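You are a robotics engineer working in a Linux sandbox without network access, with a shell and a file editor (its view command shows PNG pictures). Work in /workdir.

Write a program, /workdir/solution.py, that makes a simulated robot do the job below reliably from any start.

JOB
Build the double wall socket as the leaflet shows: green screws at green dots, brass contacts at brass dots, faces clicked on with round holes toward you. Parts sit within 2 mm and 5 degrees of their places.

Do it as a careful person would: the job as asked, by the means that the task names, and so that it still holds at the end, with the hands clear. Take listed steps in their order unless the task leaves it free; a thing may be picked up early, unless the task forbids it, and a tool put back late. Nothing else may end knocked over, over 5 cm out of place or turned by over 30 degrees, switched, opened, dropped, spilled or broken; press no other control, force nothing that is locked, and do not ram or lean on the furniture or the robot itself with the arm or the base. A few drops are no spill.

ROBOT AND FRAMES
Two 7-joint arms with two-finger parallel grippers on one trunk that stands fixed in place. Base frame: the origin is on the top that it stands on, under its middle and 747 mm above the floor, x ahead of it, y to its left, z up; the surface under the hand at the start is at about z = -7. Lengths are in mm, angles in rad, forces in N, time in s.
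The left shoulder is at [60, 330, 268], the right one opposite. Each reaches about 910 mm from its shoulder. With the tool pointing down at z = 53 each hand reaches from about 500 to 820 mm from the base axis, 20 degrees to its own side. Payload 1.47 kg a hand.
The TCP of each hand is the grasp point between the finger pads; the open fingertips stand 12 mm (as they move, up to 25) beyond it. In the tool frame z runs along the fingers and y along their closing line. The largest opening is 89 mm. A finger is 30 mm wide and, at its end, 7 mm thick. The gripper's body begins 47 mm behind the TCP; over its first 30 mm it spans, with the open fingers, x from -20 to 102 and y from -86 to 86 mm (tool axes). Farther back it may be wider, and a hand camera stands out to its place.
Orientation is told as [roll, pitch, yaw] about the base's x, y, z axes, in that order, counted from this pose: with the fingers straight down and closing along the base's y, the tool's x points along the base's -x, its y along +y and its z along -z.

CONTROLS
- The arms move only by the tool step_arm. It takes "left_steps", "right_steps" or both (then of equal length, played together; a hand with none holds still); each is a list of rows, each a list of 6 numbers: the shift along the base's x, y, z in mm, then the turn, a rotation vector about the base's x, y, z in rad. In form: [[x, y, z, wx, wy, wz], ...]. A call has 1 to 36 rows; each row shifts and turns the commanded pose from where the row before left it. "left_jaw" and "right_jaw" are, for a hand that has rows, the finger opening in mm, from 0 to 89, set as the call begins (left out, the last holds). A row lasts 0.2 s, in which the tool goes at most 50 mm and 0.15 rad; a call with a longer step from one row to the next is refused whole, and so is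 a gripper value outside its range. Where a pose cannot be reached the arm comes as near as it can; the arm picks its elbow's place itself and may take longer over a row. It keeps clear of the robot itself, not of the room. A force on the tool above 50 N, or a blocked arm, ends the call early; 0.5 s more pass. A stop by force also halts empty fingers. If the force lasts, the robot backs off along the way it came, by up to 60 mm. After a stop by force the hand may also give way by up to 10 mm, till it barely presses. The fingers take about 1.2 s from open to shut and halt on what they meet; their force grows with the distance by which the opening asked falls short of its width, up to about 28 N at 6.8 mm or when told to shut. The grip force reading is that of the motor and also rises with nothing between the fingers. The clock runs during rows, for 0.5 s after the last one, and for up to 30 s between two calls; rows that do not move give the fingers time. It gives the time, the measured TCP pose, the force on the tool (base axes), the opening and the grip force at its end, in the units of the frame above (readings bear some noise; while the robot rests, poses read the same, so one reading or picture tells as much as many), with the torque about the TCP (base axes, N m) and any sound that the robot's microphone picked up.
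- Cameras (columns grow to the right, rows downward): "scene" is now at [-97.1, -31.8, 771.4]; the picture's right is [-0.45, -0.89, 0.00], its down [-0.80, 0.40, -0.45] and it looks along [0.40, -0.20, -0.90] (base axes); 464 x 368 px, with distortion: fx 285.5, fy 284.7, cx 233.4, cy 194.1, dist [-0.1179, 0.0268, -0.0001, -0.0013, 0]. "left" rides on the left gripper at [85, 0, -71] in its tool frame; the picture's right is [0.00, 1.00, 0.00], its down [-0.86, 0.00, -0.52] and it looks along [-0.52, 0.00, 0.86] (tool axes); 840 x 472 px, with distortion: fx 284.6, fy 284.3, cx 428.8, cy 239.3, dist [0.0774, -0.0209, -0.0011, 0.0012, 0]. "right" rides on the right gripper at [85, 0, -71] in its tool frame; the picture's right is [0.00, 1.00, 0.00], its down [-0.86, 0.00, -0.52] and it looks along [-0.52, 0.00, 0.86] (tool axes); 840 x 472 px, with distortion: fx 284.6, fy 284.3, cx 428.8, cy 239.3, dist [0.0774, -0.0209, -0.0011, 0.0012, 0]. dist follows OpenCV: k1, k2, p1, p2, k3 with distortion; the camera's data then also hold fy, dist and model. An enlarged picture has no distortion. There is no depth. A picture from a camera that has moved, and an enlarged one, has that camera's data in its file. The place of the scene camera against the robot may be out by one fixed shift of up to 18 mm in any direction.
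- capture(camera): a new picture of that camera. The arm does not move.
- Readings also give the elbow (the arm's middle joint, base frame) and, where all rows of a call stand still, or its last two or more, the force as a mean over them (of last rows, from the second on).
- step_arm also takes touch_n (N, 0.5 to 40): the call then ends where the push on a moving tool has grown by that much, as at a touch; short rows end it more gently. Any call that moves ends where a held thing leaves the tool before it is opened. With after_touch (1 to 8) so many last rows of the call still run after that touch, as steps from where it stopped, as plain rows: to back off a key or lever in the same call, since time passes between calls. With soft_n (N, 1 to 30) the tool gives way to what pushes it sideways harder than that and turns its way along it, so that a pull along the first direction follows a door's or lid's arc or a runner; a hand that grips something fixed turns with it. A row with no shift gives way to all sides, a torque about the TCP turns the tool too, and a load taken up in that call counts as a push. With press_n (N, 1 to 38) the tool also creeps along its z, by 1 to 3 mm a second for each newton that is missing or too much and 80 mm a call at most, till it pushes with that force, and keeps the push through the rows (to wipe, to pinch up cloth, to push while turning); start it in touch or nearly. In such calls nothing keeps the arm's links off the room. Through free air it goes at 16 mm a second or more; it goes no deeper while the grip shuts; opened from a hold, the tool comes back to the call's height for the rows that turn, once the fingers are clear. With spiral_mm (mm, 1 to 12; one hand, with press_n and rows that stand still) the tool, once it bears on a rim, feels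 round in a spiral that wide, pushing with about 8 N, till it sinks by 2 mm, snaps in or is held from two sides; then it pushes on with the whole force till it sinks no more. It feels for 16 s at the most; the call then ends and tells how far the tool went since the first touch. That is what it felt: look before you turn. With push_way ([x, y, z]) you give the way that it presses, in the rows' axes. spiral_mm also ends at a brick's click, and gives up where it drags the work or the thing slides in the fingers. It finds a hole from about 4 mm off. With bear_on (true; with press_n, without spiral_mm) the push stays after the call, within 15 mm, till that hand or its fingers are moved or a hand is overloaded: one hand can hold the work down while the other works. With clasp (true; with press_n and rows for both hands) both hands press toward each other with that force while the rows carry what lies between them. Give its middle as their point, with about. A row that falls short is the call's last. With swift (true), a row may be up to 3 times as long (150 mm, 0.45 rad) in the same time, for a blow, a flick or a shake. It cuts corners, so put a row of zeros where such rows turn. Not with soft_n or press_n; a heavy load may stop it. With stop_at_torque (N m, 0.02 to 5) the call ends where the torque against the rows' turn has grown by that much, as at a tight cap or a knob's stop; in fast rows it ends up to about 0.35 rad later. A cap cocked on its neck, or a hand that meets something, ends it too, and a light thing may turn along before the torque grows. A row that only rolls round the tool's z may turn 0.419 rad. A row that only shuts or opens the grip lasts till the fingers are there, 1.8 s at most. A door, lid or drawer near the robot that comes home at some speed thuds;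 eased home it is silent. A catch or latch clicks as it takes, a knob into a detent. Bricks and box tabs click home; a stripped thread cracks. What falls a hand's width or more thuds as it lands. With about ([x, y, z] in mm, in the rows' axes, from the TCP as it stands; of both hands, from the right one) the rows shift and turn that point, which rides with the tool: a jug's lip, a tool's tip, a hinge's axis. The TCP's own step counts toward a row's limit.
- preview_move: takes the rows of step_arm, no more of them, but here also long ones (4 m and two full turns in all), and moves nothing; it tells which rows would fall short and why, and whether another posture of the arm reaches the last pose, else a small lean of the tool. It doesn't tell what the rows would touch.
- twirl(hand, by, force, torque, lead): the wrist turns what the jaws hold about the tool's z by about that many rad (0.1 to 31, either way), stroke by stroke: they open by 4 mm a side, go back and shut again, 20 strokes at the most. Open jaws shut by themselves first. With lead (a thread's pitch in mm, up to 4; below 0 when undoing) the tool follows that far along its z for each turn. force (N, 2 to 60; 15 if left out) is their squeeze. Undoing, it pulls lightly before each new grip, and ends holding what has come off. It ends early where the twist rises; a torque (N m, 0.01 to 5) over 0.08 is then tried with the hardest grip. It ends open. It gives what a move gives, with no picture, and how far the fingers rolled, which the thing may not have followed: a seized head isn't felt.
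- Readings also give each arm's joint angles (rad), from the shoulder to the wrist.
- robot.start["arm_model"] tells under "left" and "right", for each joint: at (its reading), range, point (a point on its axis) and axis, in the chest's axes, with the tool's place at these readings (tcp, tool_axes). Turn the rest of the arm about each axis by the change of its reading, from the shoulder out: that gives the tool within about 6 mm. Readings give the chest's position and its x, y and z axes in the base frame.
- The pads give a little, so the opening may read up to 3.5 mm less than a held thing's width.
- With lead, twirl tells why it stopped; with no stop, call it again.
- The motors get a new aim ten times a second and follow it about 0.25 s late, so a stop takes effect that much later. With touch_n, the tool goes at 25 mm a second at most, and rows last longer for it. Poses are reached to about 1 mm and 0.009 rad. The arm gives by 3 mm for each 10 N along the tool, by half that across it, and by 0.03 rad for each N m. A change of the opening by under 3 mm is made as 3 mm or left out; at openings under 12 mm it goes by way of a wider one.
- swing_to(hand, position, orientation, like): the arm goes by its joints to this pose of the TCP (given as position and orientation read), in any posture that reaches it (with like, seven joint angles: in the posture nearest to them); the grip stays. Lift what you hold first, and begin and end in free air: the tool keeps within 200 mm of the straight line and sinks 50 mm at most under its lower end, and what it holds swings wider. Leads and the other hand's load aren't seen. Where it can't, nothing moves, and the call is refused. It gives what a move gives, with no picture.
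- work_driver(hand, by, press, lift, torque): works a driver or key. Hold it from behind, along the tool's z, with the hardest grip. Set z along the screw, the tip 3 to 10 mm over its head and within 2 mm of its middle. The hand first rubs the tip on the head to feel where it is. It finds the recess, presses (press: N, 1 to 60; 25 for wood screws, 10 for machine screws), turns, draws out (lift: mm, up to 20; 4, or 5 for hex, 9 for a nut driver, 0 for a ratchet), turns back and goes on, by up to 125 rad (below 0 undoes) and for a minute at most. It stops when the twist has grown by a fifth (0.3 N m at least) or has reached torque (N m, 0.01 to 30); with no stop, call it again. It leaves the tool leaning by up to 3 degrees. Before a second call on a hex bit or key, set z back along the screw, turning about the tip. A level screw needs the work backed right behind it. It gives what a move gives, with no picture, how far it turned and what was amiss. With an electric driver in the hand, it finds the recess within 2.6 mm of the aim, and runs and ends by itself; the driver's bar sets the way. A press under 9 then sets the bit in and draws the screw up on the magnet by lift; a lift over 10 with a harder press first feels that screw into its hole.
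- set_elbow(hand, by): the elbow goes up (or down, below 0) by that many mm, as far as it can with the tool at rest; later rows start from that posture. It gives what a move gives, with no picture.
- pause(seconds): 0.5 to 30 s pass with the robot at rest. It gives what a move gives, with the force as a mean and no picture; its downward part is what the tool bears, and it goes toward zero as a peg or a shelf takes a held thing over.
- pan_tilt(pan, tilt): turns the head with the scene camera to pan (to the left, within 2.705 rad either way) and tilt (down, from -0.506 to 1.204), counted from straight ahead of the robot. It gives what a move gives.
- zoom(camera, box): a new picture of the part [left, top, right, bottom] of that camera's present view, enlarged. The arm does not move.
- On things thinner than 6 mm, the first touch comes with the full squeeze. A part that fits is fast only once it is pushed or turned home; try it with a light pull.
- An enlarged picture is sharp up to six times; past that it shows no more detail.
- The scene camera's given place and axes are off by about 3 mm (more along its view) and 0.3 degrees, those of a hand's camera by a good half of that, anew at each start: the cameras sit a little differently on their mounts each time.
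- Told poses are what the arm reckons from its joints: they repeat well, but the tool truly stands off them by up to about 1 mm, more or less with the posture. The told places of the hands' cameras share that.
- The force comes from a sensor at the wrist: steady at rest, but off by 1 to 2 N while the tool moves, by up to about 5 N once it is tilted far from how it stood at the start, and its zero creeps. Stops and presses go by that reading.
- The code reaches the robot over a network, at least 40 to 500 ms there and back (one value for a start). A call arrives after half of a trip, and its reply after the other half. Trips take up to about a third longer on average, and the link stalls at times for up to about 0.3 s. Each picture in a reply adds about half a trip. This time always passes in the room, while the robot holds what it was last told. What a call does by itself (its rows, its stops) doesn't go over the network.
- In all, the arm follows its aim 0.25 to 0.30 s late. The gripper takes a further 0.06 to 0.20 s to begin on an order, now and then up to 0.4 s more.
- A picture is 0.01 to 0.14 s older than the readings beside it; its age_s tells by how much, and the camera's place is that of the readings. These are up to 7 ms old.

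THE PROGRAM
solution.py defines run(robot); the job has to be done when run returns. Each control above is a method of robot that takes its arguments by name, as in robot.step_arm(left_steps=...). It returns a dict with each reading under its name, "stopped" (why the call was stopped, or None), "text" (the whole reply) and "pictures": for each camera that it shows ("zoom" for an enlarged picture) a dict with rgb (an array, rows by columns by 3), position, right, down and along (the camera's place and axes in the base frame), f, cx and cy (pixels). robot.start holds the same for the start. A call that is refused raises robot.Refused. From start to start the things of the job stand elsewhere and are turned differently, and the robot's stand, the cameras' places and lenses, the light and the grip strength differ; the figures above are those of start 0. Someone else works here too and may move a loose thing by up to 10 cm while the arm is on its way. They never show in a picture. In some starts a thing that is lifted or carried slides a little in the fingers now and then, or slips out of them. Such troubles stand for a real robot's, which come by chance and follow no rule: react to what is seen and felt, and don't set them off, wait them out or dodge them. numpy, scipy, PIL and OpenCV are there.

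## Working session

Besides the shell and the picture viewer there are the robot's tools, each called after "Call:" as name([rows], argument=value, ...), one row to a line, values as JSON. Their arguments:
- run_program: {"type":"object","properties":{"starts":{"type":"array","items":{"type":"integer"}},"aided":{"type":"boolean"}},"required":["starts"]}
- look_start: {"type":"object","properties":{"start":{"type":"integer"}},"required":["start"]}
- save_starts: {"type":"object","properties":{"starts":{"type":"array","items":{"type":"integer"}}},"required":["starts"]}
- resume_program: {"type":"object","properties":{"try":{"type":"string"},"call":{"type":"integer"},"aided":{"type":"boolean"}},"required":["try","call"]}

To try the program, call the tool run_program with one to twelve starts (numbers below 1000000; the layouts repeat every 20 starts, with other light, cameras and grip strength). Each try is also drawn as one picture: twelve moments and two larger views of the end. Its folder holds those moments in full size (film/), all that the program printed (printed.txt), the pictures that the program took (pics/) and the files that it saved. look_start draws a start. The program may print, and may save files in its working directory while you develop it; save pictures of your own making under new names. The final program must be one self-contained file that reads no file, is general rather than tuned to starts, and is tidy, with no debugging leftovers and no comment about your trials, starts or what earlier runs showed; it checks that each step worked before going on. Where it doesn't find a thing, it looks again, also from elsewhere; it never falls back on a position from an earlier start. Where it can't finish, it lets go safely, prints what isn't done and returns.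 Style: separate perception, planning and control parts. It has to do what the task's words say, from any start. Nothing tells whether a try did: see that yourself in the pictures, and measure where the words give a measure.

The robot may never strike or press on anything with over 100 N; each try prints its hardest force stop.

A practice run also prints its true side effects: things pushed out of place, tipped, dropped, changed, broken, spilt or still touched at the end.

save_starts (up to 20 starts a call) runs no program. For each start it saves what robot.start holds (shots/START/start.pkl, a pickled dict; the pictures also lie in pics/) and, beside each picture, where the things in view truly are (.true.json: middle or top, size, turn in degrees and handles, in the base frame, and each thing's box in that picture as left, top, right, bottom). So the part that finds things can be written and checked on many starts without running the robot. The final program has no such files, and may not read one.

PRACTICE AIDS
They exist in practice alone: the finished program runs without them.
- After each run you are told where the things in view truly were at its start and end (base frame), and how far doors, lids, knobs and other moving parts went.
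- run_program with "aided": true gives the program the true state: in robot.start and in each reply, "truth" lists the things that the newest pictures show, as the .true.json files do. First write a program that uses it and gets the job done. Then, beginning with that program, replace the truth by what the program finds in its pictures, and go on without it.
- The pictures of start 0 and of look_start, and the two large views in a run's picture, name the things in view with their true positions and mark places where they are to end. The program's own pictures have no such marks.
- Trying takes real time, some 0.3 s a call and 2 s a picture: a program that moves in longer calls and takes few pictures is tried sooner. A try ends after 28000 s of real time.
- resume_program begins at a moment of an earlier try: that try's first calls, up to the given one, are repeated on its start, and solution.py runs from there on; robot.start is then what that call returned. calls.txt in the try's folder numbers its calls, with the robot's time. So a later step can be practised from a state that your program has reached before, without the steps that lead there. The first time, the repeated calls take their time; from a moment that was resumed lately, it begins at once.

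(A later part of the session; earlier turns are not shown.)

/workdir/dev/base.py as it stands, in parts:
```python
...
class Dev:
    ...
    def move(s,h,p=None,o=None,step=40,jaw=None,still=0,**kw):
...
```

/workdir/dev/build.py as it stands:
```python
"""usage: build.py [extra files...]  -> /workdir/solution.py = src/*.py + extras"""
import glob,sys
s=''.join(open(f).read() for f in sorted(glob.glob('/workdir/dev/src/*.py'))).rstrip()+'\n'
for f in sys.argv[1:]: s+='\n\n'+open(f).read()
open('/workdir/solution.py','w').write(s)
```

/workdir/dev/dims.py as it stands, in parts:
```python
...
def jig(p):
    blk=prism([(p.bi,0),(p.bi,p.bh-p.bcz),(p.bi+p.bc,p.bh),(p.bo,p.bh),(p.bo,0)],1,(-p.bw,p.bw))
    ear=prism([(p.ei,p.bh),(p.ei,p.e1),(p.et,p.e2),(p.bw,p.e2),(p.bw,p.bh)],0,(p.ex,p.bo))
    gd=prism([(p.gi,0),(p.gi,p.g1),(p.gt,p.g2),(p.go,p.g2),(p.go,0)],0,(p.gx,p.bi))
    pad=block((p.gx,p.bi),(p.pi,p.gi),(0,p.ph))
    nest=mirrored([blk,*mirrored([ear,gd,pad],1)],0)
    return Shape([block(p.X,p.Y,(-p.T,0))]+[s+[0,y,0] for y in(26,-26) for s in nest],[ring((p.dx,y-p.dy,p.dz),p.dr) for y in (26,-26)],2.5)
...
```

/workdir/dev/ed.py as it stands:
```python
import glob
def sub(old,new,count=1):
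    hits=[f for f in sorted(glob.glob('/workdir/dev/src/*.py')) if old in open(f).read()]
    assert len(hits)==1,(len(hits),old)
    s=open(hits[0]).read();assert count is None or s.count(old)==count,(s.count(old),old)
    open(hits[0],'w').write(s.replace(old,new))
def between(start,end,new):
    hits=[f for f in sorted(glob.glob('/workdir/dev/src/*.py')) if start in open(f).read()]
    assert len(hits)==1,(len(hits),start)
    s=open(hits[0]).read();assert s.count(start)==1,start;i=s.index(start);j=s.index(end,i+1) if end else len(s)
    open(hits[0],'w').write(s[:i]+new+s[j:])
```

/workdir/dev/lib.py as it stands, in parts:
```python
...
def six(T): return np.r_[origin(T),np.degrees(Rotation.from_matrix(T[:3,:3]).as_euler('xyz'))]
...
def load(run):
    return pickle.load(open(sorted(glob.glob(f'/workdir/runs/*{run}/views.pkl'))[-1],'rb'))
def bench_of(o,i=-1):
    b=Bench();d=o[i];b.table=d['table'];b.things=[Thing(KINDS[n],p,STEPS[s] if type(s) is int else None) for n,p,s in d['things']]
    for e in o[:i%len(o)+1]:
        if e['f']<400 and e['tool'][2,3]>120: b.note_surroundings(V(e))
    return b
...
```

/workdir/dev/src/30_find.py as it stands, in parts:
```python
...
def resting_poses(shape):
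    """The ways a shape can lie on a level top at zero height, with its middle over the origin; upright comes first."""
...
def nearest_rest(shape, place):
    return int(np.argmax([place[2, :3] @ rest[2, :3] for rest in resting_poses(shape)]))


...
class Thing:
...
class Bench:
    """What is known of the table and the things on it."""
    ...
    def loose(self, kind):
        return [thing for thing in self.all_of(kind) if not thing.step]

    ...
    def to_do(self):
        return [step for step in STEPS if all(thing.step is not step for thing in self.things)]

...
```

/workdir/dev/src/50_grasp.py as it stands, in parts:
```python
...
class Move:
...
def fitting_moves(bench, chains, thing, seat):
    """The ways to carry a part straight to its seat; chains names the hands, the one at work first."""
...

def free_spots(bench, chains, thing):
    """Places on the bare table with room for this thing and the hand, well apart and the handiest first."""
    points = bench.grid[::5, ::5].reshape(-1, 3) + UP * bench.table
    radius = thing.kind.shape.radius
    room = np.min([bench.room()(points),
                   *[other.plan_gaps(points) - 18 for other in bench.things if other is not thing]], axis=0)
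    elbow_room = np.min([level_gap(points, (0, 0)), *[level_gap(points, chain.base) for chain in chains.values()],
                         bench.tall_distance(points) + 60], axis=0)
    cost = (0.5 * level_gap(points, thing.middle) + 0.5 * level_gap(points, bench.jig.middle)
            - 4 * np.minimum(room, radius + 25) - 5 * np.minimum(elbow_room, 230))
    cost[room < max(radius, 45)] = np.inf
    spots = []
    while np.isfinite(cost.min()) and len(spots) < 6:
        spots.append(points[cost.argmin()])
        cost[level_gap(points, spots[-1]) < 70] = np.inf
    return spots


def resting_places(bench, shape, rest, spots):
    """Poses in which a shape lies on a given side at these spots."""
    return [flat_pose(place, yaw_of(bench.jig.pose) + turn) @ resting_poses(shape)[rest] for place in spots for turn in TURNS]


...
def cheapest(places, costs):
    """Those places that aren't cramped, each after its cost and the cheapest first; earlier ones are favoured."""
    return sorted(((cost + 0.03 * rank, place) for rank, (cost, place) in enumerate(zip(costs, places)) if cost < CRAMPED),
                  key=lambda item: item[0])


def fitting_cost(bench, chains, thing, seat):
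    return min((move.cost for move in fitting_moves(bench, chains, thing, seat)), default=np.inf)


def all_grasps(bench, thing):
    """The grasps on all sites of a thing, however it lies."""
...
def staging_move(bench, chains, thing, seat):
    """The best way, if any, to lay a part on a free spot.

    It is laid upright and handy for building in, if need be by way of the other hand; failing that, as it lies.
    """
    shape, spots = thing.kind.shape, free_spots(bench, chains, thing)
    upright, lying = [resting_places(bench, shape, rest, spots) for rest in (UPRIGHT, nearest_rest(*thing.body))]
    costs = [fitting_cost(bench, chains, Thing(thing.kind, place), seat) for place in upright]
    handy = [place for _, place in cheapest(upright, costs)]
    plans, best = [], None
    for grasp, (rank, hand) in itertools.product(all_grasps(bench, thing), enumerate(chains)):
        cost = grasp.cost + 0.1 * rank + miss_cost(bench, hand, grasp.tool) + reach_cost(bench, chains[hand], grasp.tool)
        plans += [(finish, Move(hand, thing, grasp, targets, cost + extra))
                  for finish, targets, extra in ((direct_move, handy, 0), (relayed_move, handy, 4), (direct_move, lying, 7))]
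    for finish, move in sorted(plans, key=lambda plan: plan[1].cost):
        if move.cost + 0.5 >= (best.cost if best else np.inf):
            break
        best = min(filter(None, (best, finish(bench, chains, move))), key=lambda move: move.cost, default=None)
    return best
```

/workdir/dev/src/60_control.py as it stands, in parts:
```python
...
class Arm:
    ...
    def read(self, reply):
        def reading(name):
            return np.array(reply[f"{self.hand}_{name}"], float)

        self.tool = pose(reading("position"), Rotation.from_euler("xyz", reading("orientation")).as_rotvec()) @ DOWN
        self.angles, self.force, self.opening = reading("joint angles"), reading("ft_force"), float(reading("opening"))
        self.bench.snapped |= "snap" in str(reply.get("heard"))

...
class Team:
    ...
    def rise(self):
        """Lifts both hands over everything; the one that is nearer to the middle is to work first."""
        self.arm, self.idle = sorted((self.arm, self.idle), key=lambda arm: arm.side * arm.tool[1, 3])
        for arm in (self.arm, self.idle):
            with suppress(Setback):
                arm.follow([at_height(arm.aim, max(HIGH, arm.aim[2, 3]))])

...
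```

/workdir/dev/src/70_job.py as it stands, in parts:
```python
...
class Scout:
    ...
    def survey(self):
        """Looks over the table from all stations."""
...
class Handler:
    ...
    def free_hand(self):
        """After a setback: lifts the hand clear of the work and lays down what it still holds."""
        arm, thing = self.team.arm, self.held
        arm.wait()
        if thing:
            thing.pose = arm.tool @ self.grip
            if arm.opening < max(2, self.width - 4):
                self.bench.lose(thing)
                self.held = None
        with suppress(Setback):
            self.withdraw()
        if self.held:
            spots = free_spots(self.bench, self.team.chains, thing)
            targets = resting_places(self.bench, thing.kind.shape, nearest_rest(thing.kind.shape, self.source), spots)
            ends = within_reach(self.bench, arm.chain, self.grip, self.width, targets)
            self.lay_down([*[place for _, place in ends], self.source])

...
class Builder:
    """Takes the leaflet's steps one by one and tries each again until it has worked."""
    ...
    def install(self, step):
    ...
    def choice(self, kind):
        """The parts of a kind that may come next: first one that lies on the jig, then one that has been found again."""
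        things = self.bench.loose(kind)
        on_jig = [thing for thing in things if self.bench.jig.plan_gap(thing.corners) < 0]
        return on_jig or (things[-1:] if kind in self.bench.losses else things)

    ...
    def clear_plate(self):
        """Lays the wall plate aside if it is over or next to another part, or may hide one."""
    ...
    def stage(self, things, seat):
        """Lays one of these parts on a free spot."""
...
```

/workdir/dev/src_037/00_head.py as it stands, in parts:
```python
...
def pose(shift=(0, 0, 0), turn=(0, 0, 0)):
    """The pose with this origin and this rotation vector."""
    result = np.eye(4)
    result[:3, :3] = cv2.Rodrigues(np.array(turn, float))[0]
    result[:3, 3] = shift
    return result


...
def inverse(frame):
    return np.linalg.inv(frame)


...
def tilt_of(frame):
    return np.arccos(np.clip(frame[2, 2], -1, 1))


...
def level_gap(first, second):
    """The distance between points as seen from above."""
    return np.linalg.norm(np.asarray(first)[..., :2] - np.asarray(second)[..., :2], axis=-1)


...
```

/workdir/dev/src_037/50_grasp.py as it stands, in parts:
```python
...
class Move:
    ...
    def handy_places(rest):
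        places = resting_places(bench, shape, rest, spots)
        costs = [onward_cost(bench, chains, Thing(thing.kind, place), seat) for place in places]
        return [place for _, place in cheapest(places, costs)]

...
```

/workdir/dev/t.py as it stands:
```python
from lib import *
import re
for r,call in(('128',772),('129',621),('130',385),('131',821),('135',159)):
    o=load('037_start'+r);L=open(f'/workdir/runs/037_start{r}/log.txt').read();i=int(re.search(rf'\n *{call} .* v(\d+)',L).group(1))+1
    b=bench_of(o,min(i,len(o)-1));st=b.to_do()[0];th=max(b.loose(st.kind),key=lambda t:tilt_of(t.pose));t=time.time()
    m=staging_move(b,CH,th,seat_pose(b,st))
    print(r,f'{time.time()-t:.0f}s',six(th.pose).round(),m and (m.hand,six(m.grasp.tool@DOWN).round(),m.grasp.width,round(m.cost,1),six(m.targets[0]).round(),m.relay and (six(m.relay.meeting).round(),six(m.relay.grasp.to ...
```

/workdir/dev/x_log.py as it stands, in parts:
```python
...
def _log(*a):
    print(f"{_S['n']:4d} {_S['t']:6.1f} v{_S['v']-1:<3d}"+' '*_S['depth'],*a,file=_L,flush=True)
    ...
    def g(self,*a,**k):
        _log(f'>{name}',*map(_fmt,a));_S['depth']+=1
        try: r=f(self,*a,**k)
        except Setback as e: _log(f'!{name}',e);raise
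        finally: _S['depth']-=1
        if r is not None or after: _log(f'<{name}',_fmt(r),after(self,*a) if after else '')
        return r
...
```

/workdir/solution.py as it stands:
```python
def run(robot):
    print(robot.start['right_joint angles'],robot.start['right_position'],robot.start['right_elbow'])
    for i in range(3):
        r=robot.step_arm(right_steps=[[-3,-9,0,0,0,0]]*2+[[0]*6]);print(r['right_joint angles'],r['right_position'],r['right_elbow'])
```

```bash
cd /workdir/dev; cat src/10_models.py; ls -t *.py | head -8
```

```text
# ======================================================================================================================
# Part models. Each has its origin under its middle and, when built in, the axes of the jig: x along the nests.
# ======================================================================================================================

NESTS = (26.0, -26.0)
TRAY_SLOTS = (45.0, 15.0, -15.0, -45.0)
GREEN_DOTS = [(8.0, y - 16.82, 0.33) for y in NESTS]
BRASS_DOT = (0.0, 11.28, 15.92)
ROUND_HOLES = [(-23.0, 0.0, 18.56), (7.0, 0.0, 18.56)]


def jig_shape():
    post = prism([(34.52, 0), (34.52, 15.74), (36.43, 18.96), (57.05, 18.96), (57.05, 0)], 1, (-20.56, 20.56))
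    ear_guide = prism([(17.14, 18.96), (17.14, 21.24), (19.14, 24.25), (20.56, 24.25), (20.56, 18.96)], 0, (41, 57.05))
    back_guide = prism([(17.65, 0), (17.65, 6.12), (19.62, 9.21), (21.56, 9.21), (21.56, 0)], 0, (18, 34.52))
    pad = block((18, 34.52), (9.05, 17.65), (0, 1.6))
    nest = mirrored([post, *mirrored([ear_guide, back_guide, pad], 1)], 0)
    return Shape([block(65.5, 61.5, (-12, 0)), *[solid + [0, y, 0] for y in NESTS for solid in nest]],
                 [ring(dot, 4.14) for dot in GREEN_DOTS], 2.5)


def tray_shape():
    spacers = [bevelled((-16.1, 16.1), (y + 2.35, end), (0, 6), (0, 0, 1.1, bevel))
               for y, end, bevel in ((-15, 12.65, 1.1), (15, 42.65, 1.1), (45, 56.9, 0))]
    return Shape([block(31.6, 62, (-5.8, 0)), spacers[0], *mirrored(spacers[1:], 1)], spacing=2.5)


def bracket_shape():
    sheet = (19.42, 20.4)
    neck = [(x, side * y) for x, y in [(34.5, 6.6), (35.5, 7.6), (40.2, 7.9), (45.5, 5.1), (50.8, 2.9)] for side in (1, -1)]
    ear = [(50.8, 2.9), (53, 5.07), (53, 13.6), (52.1, 15.7), (50, 16.6), (45.2, 16.6), (43.1, 15.7), (42.2, 13.6),
           (42.2, 9.3), (49.5, 3)]
    end = [block((32.4, 33.38), 5.82, (0, 20.4)), block((33.38, 34.5), 5.82, sheet), prism(neck, 2, sheet),
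           *mirrored([prism(ear, 2, sheet)], 1)]
    tab = [block((3.87, 12.08), (-10.33, -5.82), (0, 0.98)), block((3.87, 12.08), (-11.31, -10.33), (0, 11.26))]
    hexagon = np.array([(np.sin(angle), np.cos(angle)) for angle in np.arange(6) * PI / 3])
    screw_head = prism(hexagon * 3.28 + [8, 6.72], 1, (-14.88, -11.31))
    holes = [ring((41.4, 0, 19.9), (2, 3.1)), *mirrored([ring((47.8, 11.6, 19.9), 1.9)], 1)]
    return Shape([block(32.4, 5.82, (0, 0.98)), *mirrored(end, 0), *tab, screw_head], mirrored(holes, 0))


def back_shape():
    body, rim, b = (0, 12.81), (12.81, 15.82), 1.02
    ends = mirrored([block((24.61, 31.62), 7.71, body), bevelled((24.61, 29.5), (-7.71, 7.71), rim, (b, b, 0, 0))], 0)
    middle = [block(24.61, 7.71, (0, 3.92)), bevelled((-24.61, 24.61), (-3.08, 3.08), (3.92, 15.82), (0, 0, b, b))]
    dotted_side = [block(31.62, (7.71, 17.03), body), bevelled((-29.5, 29.5), (7.71, 14.88), rim, (b, b, b, b))]
    notched_side = [block(31.62, (-9.55, -7.71), body), bevelled((-29.5, 29.5), (-9.55, -7.71), rim, (0, 0, 0, b)),
                    *[block(xs, (-17.03, -9.55), body) for xs in ((-31.62, 2.81), (13.14, 31.62))],
                    *[bevelled(xs, (-14.88, -9.55), rim, (b, b, b, 0)) for xs in ((-29.5, 2.81), (13.14, 29.5))]]
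    return Shape([*ends, *middle, *dotted_side, *notched_side], [ring(BRASS_DOT, 2.06)])


def contact_shape():
    side = [block(24, (1.42, 2.03), (0, 11.4)), *mirrored([block((12.2, 24), (0.56, 2.03), (11.25, 17.4))], 0)]
    return Shape([block(24, 1.42, (0, 0.6)), *mirrored(side, 1)], spacing=2.0, fewest=2)


def face_shape():
    slots = [rectangle(np.add(hole, (10.5, y, 0)), length, 1.1) for hole in ROUND_HOLES
             for y, length in ((6.3, 4.4), (-6.3, 3.5))]
    return Shape([block(31.63, 17.04, (0, 11.86)), bevelled((-29.05, 29.05), (-14.52, 14.52), (11.86, 18.46), [1.03] * 4)],
                 [*slots, *[ring(hole, 2.7) for hole in ROUND_HOLES], rectangle((0, 0, -0.1), 30.1, 15.5)])


def plate_shape():
    sheet = (0, 5.0)
    side = [(end * x, y) for x, y in [(58, 41.39), (58, 55.6), (56.7, 58.7), (53.6, 60)] for end in (1, -1)]
    return Shape([block(29.91, 10.7, sheet), *mirrored([block((29.91, 58), 41.39, sheet)], 0),
                  *mirrored([prism(side, 2, sheet)], 1)], spacing=3.0)


@dataclass(frozen=True)
class Site:
    """A box on a part, two opposite sides of which the pads can take."""
    centre: tuple
    half: tuple
    axis: int  # the fingers close along this axis of the part


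@dataclass(frozen=True)
class Handling:
    """How a part is held and built in."""
    sites: tuple  # where it can be held; it is built in by the first
    tip_height: float  # of the fingertips over its underside
    spare: float  # how much wider than the part the fingers come down
    release: float  # how far over its seat it is let go, unless it touches before
    guided: float  # from this height over its seat it finds its way alone
    slides: tuple = (0,)  # how far from the middle of the first site it may be held


@dataclass(frozen=True, eq=False)
class Kind:
    name: str
    shape: Shape
    tone: str  # the colour class that its surface has in any light
    proof: str  # the colour class that tells it from things of like shape
    mark: tuple = None  # colour class and places of what tells one end from the other
    handling: Handling = None
    clarity: float = 1.0  # how well its lines show in a picture


def box_sites(half, top):
    """The sites of a box-like part: across it, along it, and from its top to its underside."""
    body = (0, 0, half[2])
    return Site(body, half, 1), Site(body, half, 0), Site((0, 0, top / 2), (*half[:2], top / 2), 2)


BRACKET_SITES = (Site((8, -12.6, 6.7), (3, 2.3, 3), 1), Site((0, 0, 0.5), (30, 5.8, 0.5), 1),
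                 *[Site((x, 0, 19.9), (3, 16.6, 0.5), 1) for x in (47.5, -47.5)],
                 *[Site((8, -10.8, 5.6), (4.1, 1.5, 5.6), axis) for axis in (0, 2)],
                 Site((0, 0, 9.7), (33.4, 5.8, 9.7), 0))
PLATE_SITES = (Site((0, 0, 2.5), (29, 10.7, 2.5), 1), *[Site((0, y, 2.5), (29, 9.3, 2.5), 1) for y in (50.7, -50.7)])

JIG = Kind("jig", jig_shape(), "grey", "grey", ("green", GREEN_DOTS))
TRAY = Kind("tray", tray_shape(), "warm", "warm", clarity=0.72)
BRACKET = Kind("bracket", bracket_shape(), "brass", "warm", ("green", [(8, -13.5, 7.5), (8, -7, 7)]),
               Handling(BRACKET_SITES, tip_height=2, spare=16, release=0.6, guided=2.2))
BACK = Kind("back", back_shape(), "dark", "dark", ("warm", [BRASS_DOT]),
            Handling(box_sites((31.6, 17, 6.4), 15.8), tip_height=2.5, spare=10, release=0.8, guided=4), clarity=0.8)
BRASS = Kind("brass contact", contact_shape(), "brass", "golden", None,
             Handling(box_sites((24, 2, 8.75), 17.5), tip_height=10, spare=12, release=4, guided=7))
TINNED = Kind("tinned contact", BRASS.shape, "plain", "silver", None,
              replace(BRASS.handling, tip_height=11.5, release=8.6, guided=10))
FACE = Kind("face", face_shape(), "light", "light", ("dark", ROUND_HOLES),
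            Handling(box_sites((31.6, 17, 5.9), 18.5), tip_height=2, spare=10, release=-2, guided=3.2, slides=(0, 10, -10)))
PLATE = Kind("wall plate", plate_shape(), "light", "light", None,
             Handling(PLATE_SITES, tip_height=0.6, spare=14, release=2, guided=9.5, slides=(0, 12, -12)))
CONTACTS = (BRASS, TINNED)

# A leaflet leans back on its stand; the origin is the middle of its lower edge.
LEAFLET = Shape([prism([(0, 0), (146, 265), (193, 0)], 1, (-210, 210))])
JIG_SPACE = Shape([block(57, 48, (-12, 33))])  # what the jig and the socket in it take up
WALL = Shape([block((0, 500), 2000, (-100, 1500))])


@dataclass(frozen=True)
class Step:
    kind: Kind
    seat: tuple  # the part's origin in the jig's frame
    guides: tuple  # the kinds of the parts that it has to fit into or over


# The leaflet's steps, in their order.
STEPS = [*[Step(kind, (0, nest + y, z), guides)
           for kind, y, z, guides in [(BRACKET, 0, 0, (JIG,)), (BACK, 0, 1.5, (JIG, BRACKET)), (BRASS, 5.4, 5.4, (BACK,)),
                                      (TINNED, -5.4, 5.4, (BACK,)), (FACE, 0, 14.65, (BRACKET, BACK))] for nest in NESTS],
         Step(PLATE, (0, 0, 26.5), (FACE,))]
KIT = {JIG: 1, TRAY: 1, PLATE: 1, BRACKET: 2, BACK: 2, FACE: 2, BRASS: 2, TINNED: 2}

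FINGER_SKIN = pose((0, 0, -1.0))  # the fingers look this much shorter than they feel


def tip_reach(opening):
    """How far the fingertips stand beyond the TCP; they swing on links."""
    return np.sqrt(55.0 ** 2 - (opening / 2 - 8.93) ** 2) - 29.7


def rounded(half_width, top, bottom, radius):
    """The outline of a rectangle with rounded corners."""
    corner = [(half_width - radius * a, radius * b) for a, b in ((1, 0), (0.293, 0.293), (0, 1))]
    return [(side * x, end + way * z) for x, z in corner for side in (1, -1) for end, way in ((top, 1), (bottom, -1))]


@lru_cache(maxsize=64)
def finger_shape(opening, with_links=True):
    """Both fingers in the tool frame."""
    finger = [prism(rounded(14.7, -38.05, -0.85, 2.9), 1, (0, 2.1)), prism(rounded(15.45, -38.1, 0, 2.3), 1, (2.1, 7.1)),
              block(7.5, (7.1, 14), (-45, -10.8))]
    if with_links:
        finger.append(np.vstack([block(17, (3, 22), [-36]), block(17, (0, 50), [-75])]))
    return Shape(mirrored([solid + [0, opening / 2, tip_reach(opening)] for solid in finger], 1), spacing=1.2)


t.py
x_log.py
e.py
emu2.py
emu1.py
emu.py
t_seat.py
x_slip.py
```

```bash
cd /workdir/dev; export OMP_NUM_THREADS=1 OPENBLAS_NUM_THREADS=1; cat > t2.py <<'E'
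from lib import *
import re
for r,call in(('130',385),):
    o=load('037_start'+r);L=open(f'/workdir/runs/037_start{r}/log.txt').read();i=int(re.search(rf'\n *{call} .* v(\d+)',L).group(1))+1
    b=bench_of(o,min(i,len(o)-1));st=b.to_do()[0];th=max(b.loose(st.kind),key=lambda t:tilt_of(t.pose));t=time.time()
    print(six(th.pose),six(b.jig.pose))
    sp=free_spots(b,CH,th);print(np.array(sp))
    for t in b.things: print(t.kind.name,six(t.pose))
    cv2.imwrite('/workdir/view/a.png',b.empty.all(0).astype(np.uint8)*255)
E
python3 t2.py; grep -n "def distance_from" -A5 src/*.py
```

```text
[500.55 490.45  11.97 179.98  -0.12 174.58] [295.7  181.19   3.06   0.03   0.04  -5.2 ]
[[320.   440.    -8.94]
 [530.   570.    -8.94]
 [240.   480.    -8.94]
 [210.   550.    -8.94]
 [600.   550.    -8.94]
 [140.   550.    -8.94]]
jig [295.7  181.19   3.06   0.03   0.04  -5.2 ]
tray [247.18 -15.37  -2.46   0.02  -0.01 174.82]
back [414.19 334.08  -8.52  -0.     0.02 -37.96]
face [ 349.54 -192.85   -8.89   -0.01   -0.     76.73]
brass contact [248.39  -0.39  -2.46   0.     0.   174.8 ]
brass contact [251.3   29.49  -2.45   0.01  -0.   174.79]
tinned contact [243.37 -60.16  -2.46  -0.01   0.   174.8 ]
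tinned contact [246.08 -30.29  -2.46   0.    -0.   174.82]
wall plate [ 171.19 -189.26    3.46   10.71    2.02  140.72]
face [ 397.28  546.27   -8.66   -0.03    0.03 -117.32]
back [327.89 585.38  -8.33  -0.04   0.   108.22]
bracket [500.55 490.45  11.97 179.98  -0.12 174.58]
bracket [279.77 318.97  42.95   0.03  -0.11 129.98]
src/30_find.py:5:def distance_from(mask):
src/30_find.py-6-    return cv2.distanceTransform((mask == 0).astype(np.uint8), cv2.DIST_L2, 5)
src/30_find.py-7-
src/30_find.py-8-
src/30_find.py-9-def tones(view):
src/30_find.py-10-    """For each colour class, how much each pixel belongs to it. Brightness is taken against the blue table's."""
```

```bash
cd /workdir/dev; export OMP_NUM_THREADS=1 OPENBLAS_NUM_THREADS=1; cat > e.py <<'E'
from ed import *
sub("cv2.DIST_L2, 5)\n","cv2.DIST_L2, 5).clip(max=1e4)\n")
sub('''def free_spots(bench, chains, thing):
    """Places on the bare table with room for this thing and the hand, well apart and the handiest first."""''',
'''def free_spots(bench, chains, thing, point):
    """Places on the bare table with room for this thing and the hand, well apart; those near a point and the jig first."""''')
sub("cost = (0.5 * level_gap(points, thing.middle) + 0.5","cost = (0.5 * level_gap(points, point) + 0.5")
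sub("spots = free_spots(self.bench, self.team.chains, thing)","spots = free_spots(self.bench, self.team.chains, thing, thing.middle)")
sub('''def fitting_cost(bench, chains, thing, seat):
    return min((move.cost for move in fitting_moves(bench, chains, thing, seat)), default=np.inf)
''','''def handy_places(bench, chains, kind, seat, spots):
    """The poses at these spots from which a part can be built in, the best first."""
    places = resting_places(bench, kind.shape, UPRIGHT, spots)
    costs = [min((move.cost for move in fitting_moves(bench, chains, Thing(kind, place), seat)), default=np.inf)
             for place in places]
    return [place for _, place in cheapest(places, costs)]
''')
sub('''    shape, spots = thing.kind.shape, free_spots(bench, chains, thing)
    upright, lying = [resting_places(bench, shape, rest, spots) for rest in (UPRIGHT, nearest_rest(*thing.body))]
    costs = [fitting_cost(bench, chains, Thing(thing.kind, place), seat) for place in upright]
    handy = [place for _, place in cheapest(upright, costs)]
    plans, best = [], None
''','''    nearby, midway = [free_spots(bench, chains, thing, point) for point in (thing.middle, bench.jig.middle * [1, -1, 1])]
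    ways = [(direct_move, handy_places(bench, chains, thing.kind, seat, nearby), 0),
            (relayed_move, handy_places(bench, chains, thing.kind, seat, midway), 4),
            (direct_move, resting_places(bench, thing.kind.shape, nearest_rest(*thing.body), nearby), 7)]
    plans, best = [], None
''')
sub('''        plans += [(finish, Move(hand, thing, grasp, targets, cost + extra))
                  for finish, targets, extra in ((direct_move, handy, 0), (relayed_move, handy, 4), (direct_move, lying, 7))]
''','''        plans += [(finish, Move(hand, thing, grasp, targets, cost + extra)) for finish, targets, extra in ways]
''')
E
python3 e.py; python3 t.py
```

```text
128 10s [ 321.  252.   17. -180.    0.  173.] ('right', array([321., 252.,  24.,  -0.,  -0.,  83.]), 63.2, np.float64(1.8), array([280., 170.,  -1.,   0.,   0.,  -7.]), (array([ 330.,    0.,  169.,   90.,   60., -180.]), array([-0.,  0., 26.,  0.,  0.,  0.]), 34, 44))
129 8s [ 230.  131.   11.  180.    0. -125.] ('right', array([230., 131.,  15.,  -0.,   0., 145.]), 66.8, np.float64(2.1), array([250., 130.,  -9.,   0.,   0.,  55.]), (array([ 330.,    0.,  161.,   90.,   60., -180.]), array([  2., -13.,  30.,   0.,   0.,   0.]), 4.6, 20.6))
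130 8s [501. 490.  12. 180.  -0. 175.] ('left', array([501., 490.,  16.,   0.,   0.,  85.]), 66.8, np.float64(2.0), array([130., 150.,  -9.,   0.,   0.,  -5.]), (array([ 330.,    0.,  161.,  -90.,  -30., -180.]), array([  2., -13.,  30.,   0.,   0.,   0.]), 4.6, 20.6))
131 9s [ 289.  364.   11. -180.   -0.    3.] ('left', array([ 291.,  364.,   25.,   -0.,  -15., -177.]), 34, np.float64(2.2), array([270., 210.,  -7.,   0.,   0.,  48.]), (array([330.,   0., 163.,  93.,  22.,   8.]), array([ -0.,   0.,  21.,   0.,  -0., -90.]), 63.2, 73.2))
135 9s [368. 384.  16. 180.  -0. 124.] ('left', array([ 368.,  384.,   21.,   -0.,   -0., -146.]), 66.8, np.float64(2.4), array([170., 140.,  -4.,   0.,   0., -11.]), (array([ 330.,    0.,  166.,  -90.,   60., -180.]), array([  2., -13.,  30.,   0.,   0.,   0.]), 4.6, 20.6))
```

```bash
cd /workdir/dev; python3 build.py x_log.py; cat ls.sh lq.sh; ./lq.sh 037_start135 SLIP 3 40 | cut -c1-200 | head -90; sed -n '150,162p' /workdir/runs/037_start135/calls.txt | cut -c1-150
```

```text
#!/bin/bash
# one line per take / slip / setback: ls.sh run [tail count]
grep -E "SLIP|>take|!take|>install|!install|<survey|>recover|!insert|!hand_over|!lay_down|<misfit the|!misfit|!stage there|REFUSED" /workdir/runs/*$1/log.txt | grep -v "test drop" | sed -E 's/\.[0-9]+//g; s/  +/ /g; s/, /,/g; s/the commanded pose.*//; s/leaflets.*//; s/ contact//g' | cut -c1-${W:-170} | tail -${2:-1000}
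#!/bin/bash
# terse log: lq.sh run pattern before after
grep -v "  fit \|looks \|>swing\|settle\|>feel\|measure_\|>let_go\|<travel True\|>confirm\|identify\|misfit\|look_round\|!stage\|>free_hand\|!travel\|!insert\|  p \[\|secure\|press_on" /workdir/runs/*$1/log.txt | awk '/PREVIEW/{n++; if(n>1) next} !/PREVIEW/{n=0} {print}' | grep -m${5:-1} -B$3 -A$4 "$2" | sed -E 's/(\.[0-9])[0-9]/\1/g; s/  +/ /g; s/the commanded pose.*//' | cut -c1-${W:-210}
 98 132.3 v43 <feel None tool [193.9, -147.2, 40.5, -1.4, 2.2, 119.4] off [-0.2 0.3 -0.1 ] F [0.1 0.4 0.6] o 35.5
 100 135.4 v43 >lay_down .
 100 135.4 v43 >travel [450.5, 509.8, 73.7, 180.0, 0.0, 168.8] (56, 3) .
 105 142.7 v43 SLIP
 105 142.7 v43 !lay_down test drop 1
 107 146.2 v43 >recover wall plate [271. 45.4 -3.9]
 108 148.3 v43 >travel [271.0, 45.3, 166.1, 180.0, 0.0, 6.8]
 113 150.4 v46 <recover None wall plate@[293.3, -0.6, 12.6, 1.3, -15.3, 174.3]
 113 150.4 v46 >stage . [325.6, 187.4, 34.6, -0.0, 0.1, -11.1]
 113 150.4 v46 >take left wall plate@[293.3, -0.6, 12.6, 1.3, -15.3, 174.3] tool[311.6, -1.8, 34.1, 1.3, -15.3, 174.3] w21.4 o35.4 c-0.1 ->[450.0, 510.0, -3.8, 0.0, 0.0, -11.1]
 114 162.1 v46 >travel [326.0, -1.9, 86.1, 178.6, 15.3, -5.7]
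 117 165.7 v46 <swing None tool [325.9, -1.8, 86.1, 1.4, -15.4, 174.5] off [0. 0. 0.] F [-0.1 0.3 0.5] o 36.0
 118 165.7 v47 <confirm None wall plate@[292.9, -0.3, 12.7, 1.4, -15.5, 174.3] table -3.9
 120 172.2 v47 <feel None tool [311.9, -1.5, 34.5, 1.4, -15.5, 174.0] off [ 0.6 -0. 0.2] F [0.1 0.4 0.7] o 36.0
 122 175.3 v47 >lay_down .
 122 175.3 v47 >travel [437.7, 512.4, 74.1, 180.0, 0.0, 168.8] (56, 3) .
 125 183.6 v47 <swing None tool [437.0, 512.6, 73.9, 0.0, 0.0, -11.0] off [0. 0. 0.] F [ 0.1 0.3 -0.1] o 21.6
 127 190.2 v48 <feel None tool [439.3, 512.5, 21.4, 0.1, 0.1, -11.5] off [ 1.5 -0.1 0.0] F [-0.2 0.3 0.6] o 21.6
 129 193.4 v48 >search_near [294. -0.6 15. ]
 129 193.4 v48 >take left bracket@[335.6, 387.6, -3.6, -0.0, 0.0, 176.5] tool[336.3, 400.1, 23.5, -0.0, 0.0, 176.5] w4.6 o9.1 c0.1 ->[330.6, 212.9, 8.0, -0.0, 0.1, -11.1]
 130 194.8 v48 >travel [336.3, 400.1, 75.5, -179.9, -0.0, -3.4]
 133 201.2 v49 <confirm None bracket@[337.1, 387.8, -3.9, 0.0, 0.0, 176.4] table -3.9
 135 207.7 v49 <feel None tool [338.2, 400.0, 23.3, -0.2, 0.0, 176.5] off [ 0.3 -0.4 0.1] F [0.1 0.5 0.9] o 9.1
 137 210.7 v49 >insert bracket(0, 26.0, 0)
 137 210.7 v49 >travel [327.8, 200.7, 75.5, -179.9, -0.1, 168.8] (188, 3) .
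 142 217.3 v49 SLIP
 144 220.8 v49 >recover bracket [323.3 328.7 -3.9]
 145 222.9 v49 >travel [323.2, 328.7, 166.1, 180.0, 0.0, -66.0]
 159 225.2 v61 <recover None bracket@[244.4, 311.3, -3.9, 0.0, 0.0, 30.8] bracket@[368.4, 384.2, 16.3, 179.9, -0.0, 123.8]
 159 225.2 v61 >stage . [330.6, 212.9, 8.0, -0.0, 0.1, -11.1]
 159 225.2 v61 >take left bracket@[368.4, 384.2, 16.3, 179.9, -0.0, 123.8] tool[379.9, 391.9, 20.1, -0.0, -25.0, -146.1] w66.8 o82.8 c6.2 ->[304.3, 438.4, 12.7, 90.0, 0.0, 33.8]
 160 283.9 v61 >travel [400.1, 405.5, 72.1, -179.9, 25.0, 33.8]
 163 289.5 v61 <swing None tool [399.8, 405.4, 71.9, -0.1, -24.9, -146.2] off [0. 0. 0.] F [-0.1 0.3 0.4] o 82.9
 164 289.5 v62 <confirm None bracket@[368.9, 384.8, 16.2, -179.9, 0.0, 123.8] table -3.9
 166 296.1 v62 <feel None tool [380.5, 392.6, 20.0, 0.4, -25.1, -146.3] off [-0.0 -0.0 0. ] F [0. 0.3 0.4] o 82.9
 168 299.9 v62 >lay_down .
 168 299.9 v62 >travel [302.1, 441.7, 78.7, 180.0, -64.9, -56.1] (188, 3) .
 171 306.9 v62 <swing None tool [301.9, 441.8, 79.0, 0.4, 64.9, 124.2] off [0. 0. 0.] F [0.3 0.9 0.3] o 67.2
 173 313.6 v63 <feel None tool [302.8, 441.9, 26.9, -0.8, 64.5, 123.1] off [ 0.6 -0.0 0. ] F [-0.4 1.2 1.3] o 67.2
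 175 316.7 v63 >take right bracket@[244.4, 311.3, -3.9, 0.0, 0.0, 30.8] tool[250.9, 300.5, 23.1, 0.0, 0.0, 30.8] w4.6 o9.1 c1.4 ->[330.6, 212.9, 8.0, -0.0, 0.1, -11.1]
 175 316.7 v63 >travel [120.1, 710.0, 370.0, 180.0, 0.0, 90.0]
 178 324.2 v63 >travel [250.9, 300.5, 75.1, 180.0, -0.0, -149.2]
 179 324.2 v63 PREVIEW right hand would fall short: row 25, 26 (row 25: the arm would meet the other arm; short by 12.0 mm and 0.05 rad; another posture of the arm reaches the last pose)
 179 324.2 v63 APPROACH 15 [ 0.9 -0.3 -0.3 2.4 -0.1 1.0 -1.7]
150 226.5 s zoom
151 226.8 s zoom
152 254.8 s zoom
153 260.9 s zoom
154 266.0 s zoom
155 266.7 s zoom
156 267.5 s zoom
157 268.3 s zoom
158 269.1 s zoom
159 269.9 s zoom
160 283.9 s step_arm
161 284.2 s preview_move
162 288.3 s step_arm
```

```bash
cd /workdir/dev; grep -n "def resting_poses" -A32 src/*.py | cut -d- -f3- | head -60; grep -n "^UPRIGHT" src/*.py
```

```text
src/30_find.py:40:def resting_poses(shape):
    """The ways a shape can lie on a level top at zero height, with its middle over the origin; upright comes first."""
    planes = np.unique(ConvexHull(shape.corners).equations.round(3), axis=0)
    downs = [-UP]
    for plane in planes:
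        height = -(plane[:3] @ shape.middle + plane[3])
        others = planes[planes[:, :3] @ plane[:3] < 0.95]
        margins = -(others @ [*(shape.middle + height * plane[:3]), 1])
        steady = (margins > 0.09 * height * np.linalg.norm(np.cross(others[:, :3], plane[:3]), axis=1)).all()
        if steady and (np.array(downs) @ plane[:3]).max() < 0.95:
            downs.append(plane[:3])
    poses = [pose(turn=Rotation.align_vectors([-UP], [down])[0].as_rotvec()) @ pose(-shape.middle) for down in downs]
    return [raised(place, -apply(place, shape.corners)[:, 2].min()) for place in poses]


def nearest_rest(shape, place):
    return int(np.argmax([place[2, :3] @ rest[2, :3] for rest in resting_poses(shape)]))


def turned(shape, place, turn):
    """The pose turned about the shape's middle by a rotation vector in base axes."""
    middle = apply(place, shape.middle)
    return pose(middle, turn) @ shifted(place, -middle)


def set_down(shape, place, floor, eye):
    """The pose laid on its nearest resting side and slid along the line of sight until it lies on a floor."""
    up = place[:3, :3] @ resting_poses(shape)[nearest_rest(shape, place)][2, :3]
    place = turned(shape, place, unit(np.cross(up, UP)) * np.arccos(min(up[2], 1)))
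    sight = apply(place, shape.middle) - eye
    return shifted(place, sight * (floor - apply(place, shape.corners)[:, 2].min()) / sight[2])


src/30_find.py:36:UPRIGHT = 0
```

```bash
cd /workdir/dev; cat > x_flip.py <<'E'
# ---- harness: turns parts over before the job (development only)
def _build(self):
    global upright_grasps,handy_places
    self.team.rise();self.scout.survey()
    with suppress(Setback): self.clear_plate()
    ug,hp=upright_grasps,handy_places;rng=np.random.default_rng(int(abs(self.bench.jig.pose[0,3])*100))
    for kind in (BRACKET,BACK,BRASS,FACE):
        R=resting_poses(kind.shape);rest=int(np.argmin([r[2,2] for r in R]))
        if kind is BRASS: rest=int(np.argmax([abs(r[2,1]) for r in R]))
        if kind is BRACKET and rng.random()<.4: rest=int(np.argmax([r[2,1]*rng.choice([1,-1]) for r in R]))
        G=sorted([replace(g,tool=inverse(R[rest])@g.tool) for g in all_grasps(Bench(),Thing(kind,R[rest]))],key=lambda g:g.cost)
        upright_grasps=lambda k:G
        handy_places=lambda b,c,k,s,spots:resting_places(b,k.shape,rest,spots)
        th=self.bench.loose(kind)[0];_log('SLIP flip',kind.name,rest)
        try: self.stage([th],pose())
        except Setback as e:
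            print('flip failed',e)
            with suppress(Setback): self.handler.free_hand()
    upright_grasps,handy_places=ug,hp
    while self.bench.to_do(): self.install(self.bench.to_do()[0])
Builder.build=_build
E
python3 build.py x_log.py x_flip.py
```

```text
(no output)
```

Call:
run_program(starts=[128,135], aided=true)

```text
start 128: the program ran to its end; ended at 1711 s after 783 calls; force stops 0; side effects: none; picture: runs/039_start128/film.png
truly, at the start (base frame, mm): socket bracket middle [197.0, 174.0, 9.0], turned -3.0 degrees; socket back middle [390.0, 343.0, 7.0], turned 95.0 degrees; socket bracket middle [308.0, 239.0, 9.0], turned -168.0 degrees; socket back middle [391.0, 70.0, 7.0], turned -121.0 degrees; wall plate middle [269.0, -321.0, 1.0], turned 154.0 degrees; socket face middle [51.0, -207.0, 8.0], turned -163.0 degrees; socket face middle [148.0, 71.0, 8.0], turned -144.0 degrees; leaflet middle [564.0, 28.0, 131.0], turned -107.0 degrees; zinc bracket middle [372.0, -446.0, 9.0], turned 7.0 degrees; zinc bracket middle [257.0, -447.0, 9.0], turned 80.0 degrees; zinc bracket middle [366.0, -535.0, 9.0], turned -179.0 degrees
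truly, at the end (base frame, mm): socket back middle [275.0, -6.0, 20.0], turned -7.0 degrees; socket bracket middle [282.0, 45.0, 21.0], turned -7.0 degrees; socket back middle [281.0, 45.0, 20.0], turned -7.0 degrees; wall plate middle [277.0, 19.0, 40.0], turned 83.0 degrees; socket face middle [275.0, -6.0, 35.0], turned -7.0 degrees; socket face middle [281.0, 45.0, 35.0], turned -7.0 degrees; zinc bracket middle [332.0, -692.0, 9.0], turned -13.0 degrees; zinc bracket middle [311.0, -866.0, 9.0], turned 167.0 degrees; bare zinc bracket middle [347.0, -614.0, 9.0], turned -4.0 degrees; zinc bracket middle [177.0, -449.0, 9.0], turned -86.0 degrees
flip failed stopped in row 9 (right hand): the held thing left the tool; the commanded pose is now the measured one
flip failed a spot that seemed free is taken
Setback: a brass contact is no longer where it was.
Setback: the fingers have missed a brass contact.
Setback: stopped in row 26 (right hand): the held thing left the tool; the commanded pose is now the measured one.
Setback: a face is no longer where it was.
Setback: stopped in row 7 (left hand): the held thing left the tool; the commanded pose is now the measured one.
The double wall socket is built.
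calls 783 views 168 real 1474 cpu 144

start 135: the program ran to its end; ended at 1373 s after 647 calls; force stops 0; side effects: none; picture: runs/039_start135/film.png
truly, at the start (base frame, mm): socket bracket middle [244.0, 313.0, 6.0], turned 31.0 degrees; socket back middle [361.0, 293.0, 3.0], turned -4.0 degrees; socket bracket middle [337.0, 388.0, 6.0], turned 176.0 degrees; socket back middle [490.0, 364.0, 3.0], turned 8.0 degrees; wall plate middle [196.0, -148.0, 17.0], turned 29.0 degrees; socket face middle [219.0, -126.0, 5.0], turned -20.0 degrees; leaflet middle [622.0, 49.0, 128.0], turned -107.0 degrees; zinc bracket middle [317.0, -223.0, 6.0], turned 7.0 degrees
truly, at the end (base frame, mm): socket back middle [332.0, 214.0, 17.0], turned -11.0 degrees; socket bracket middle [322.0, 163.0, 18.0], turned -12.0 degrees; socket back middle [321.0, 163.0, 17.0], turned -12.0 degrees; wall plate middle [326.0, 189.0, 37.0], turned -102.0 degrees; socket face middle [332.0, 214.0, 31.0], turned -11.0 degrees; socket face middle [321.0, 163.0, 31.0], turned -12.0 degrees; zinc bracket middle [292.0, -697.0, 6.0], turned 163.0 degrees; zinc bracket middle [286.0, -778.0, 6.0], turned -21.0 degrees; zinc bracket middle [140.0, -896.0, 6.0], turned -109.0 degrees; bare zinc bracket middle [265.0, -855.0, 6.0], turned 160.0 degrees
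The double wall socket is built.
calls 647 views 114 real 1215 cpu 95
```

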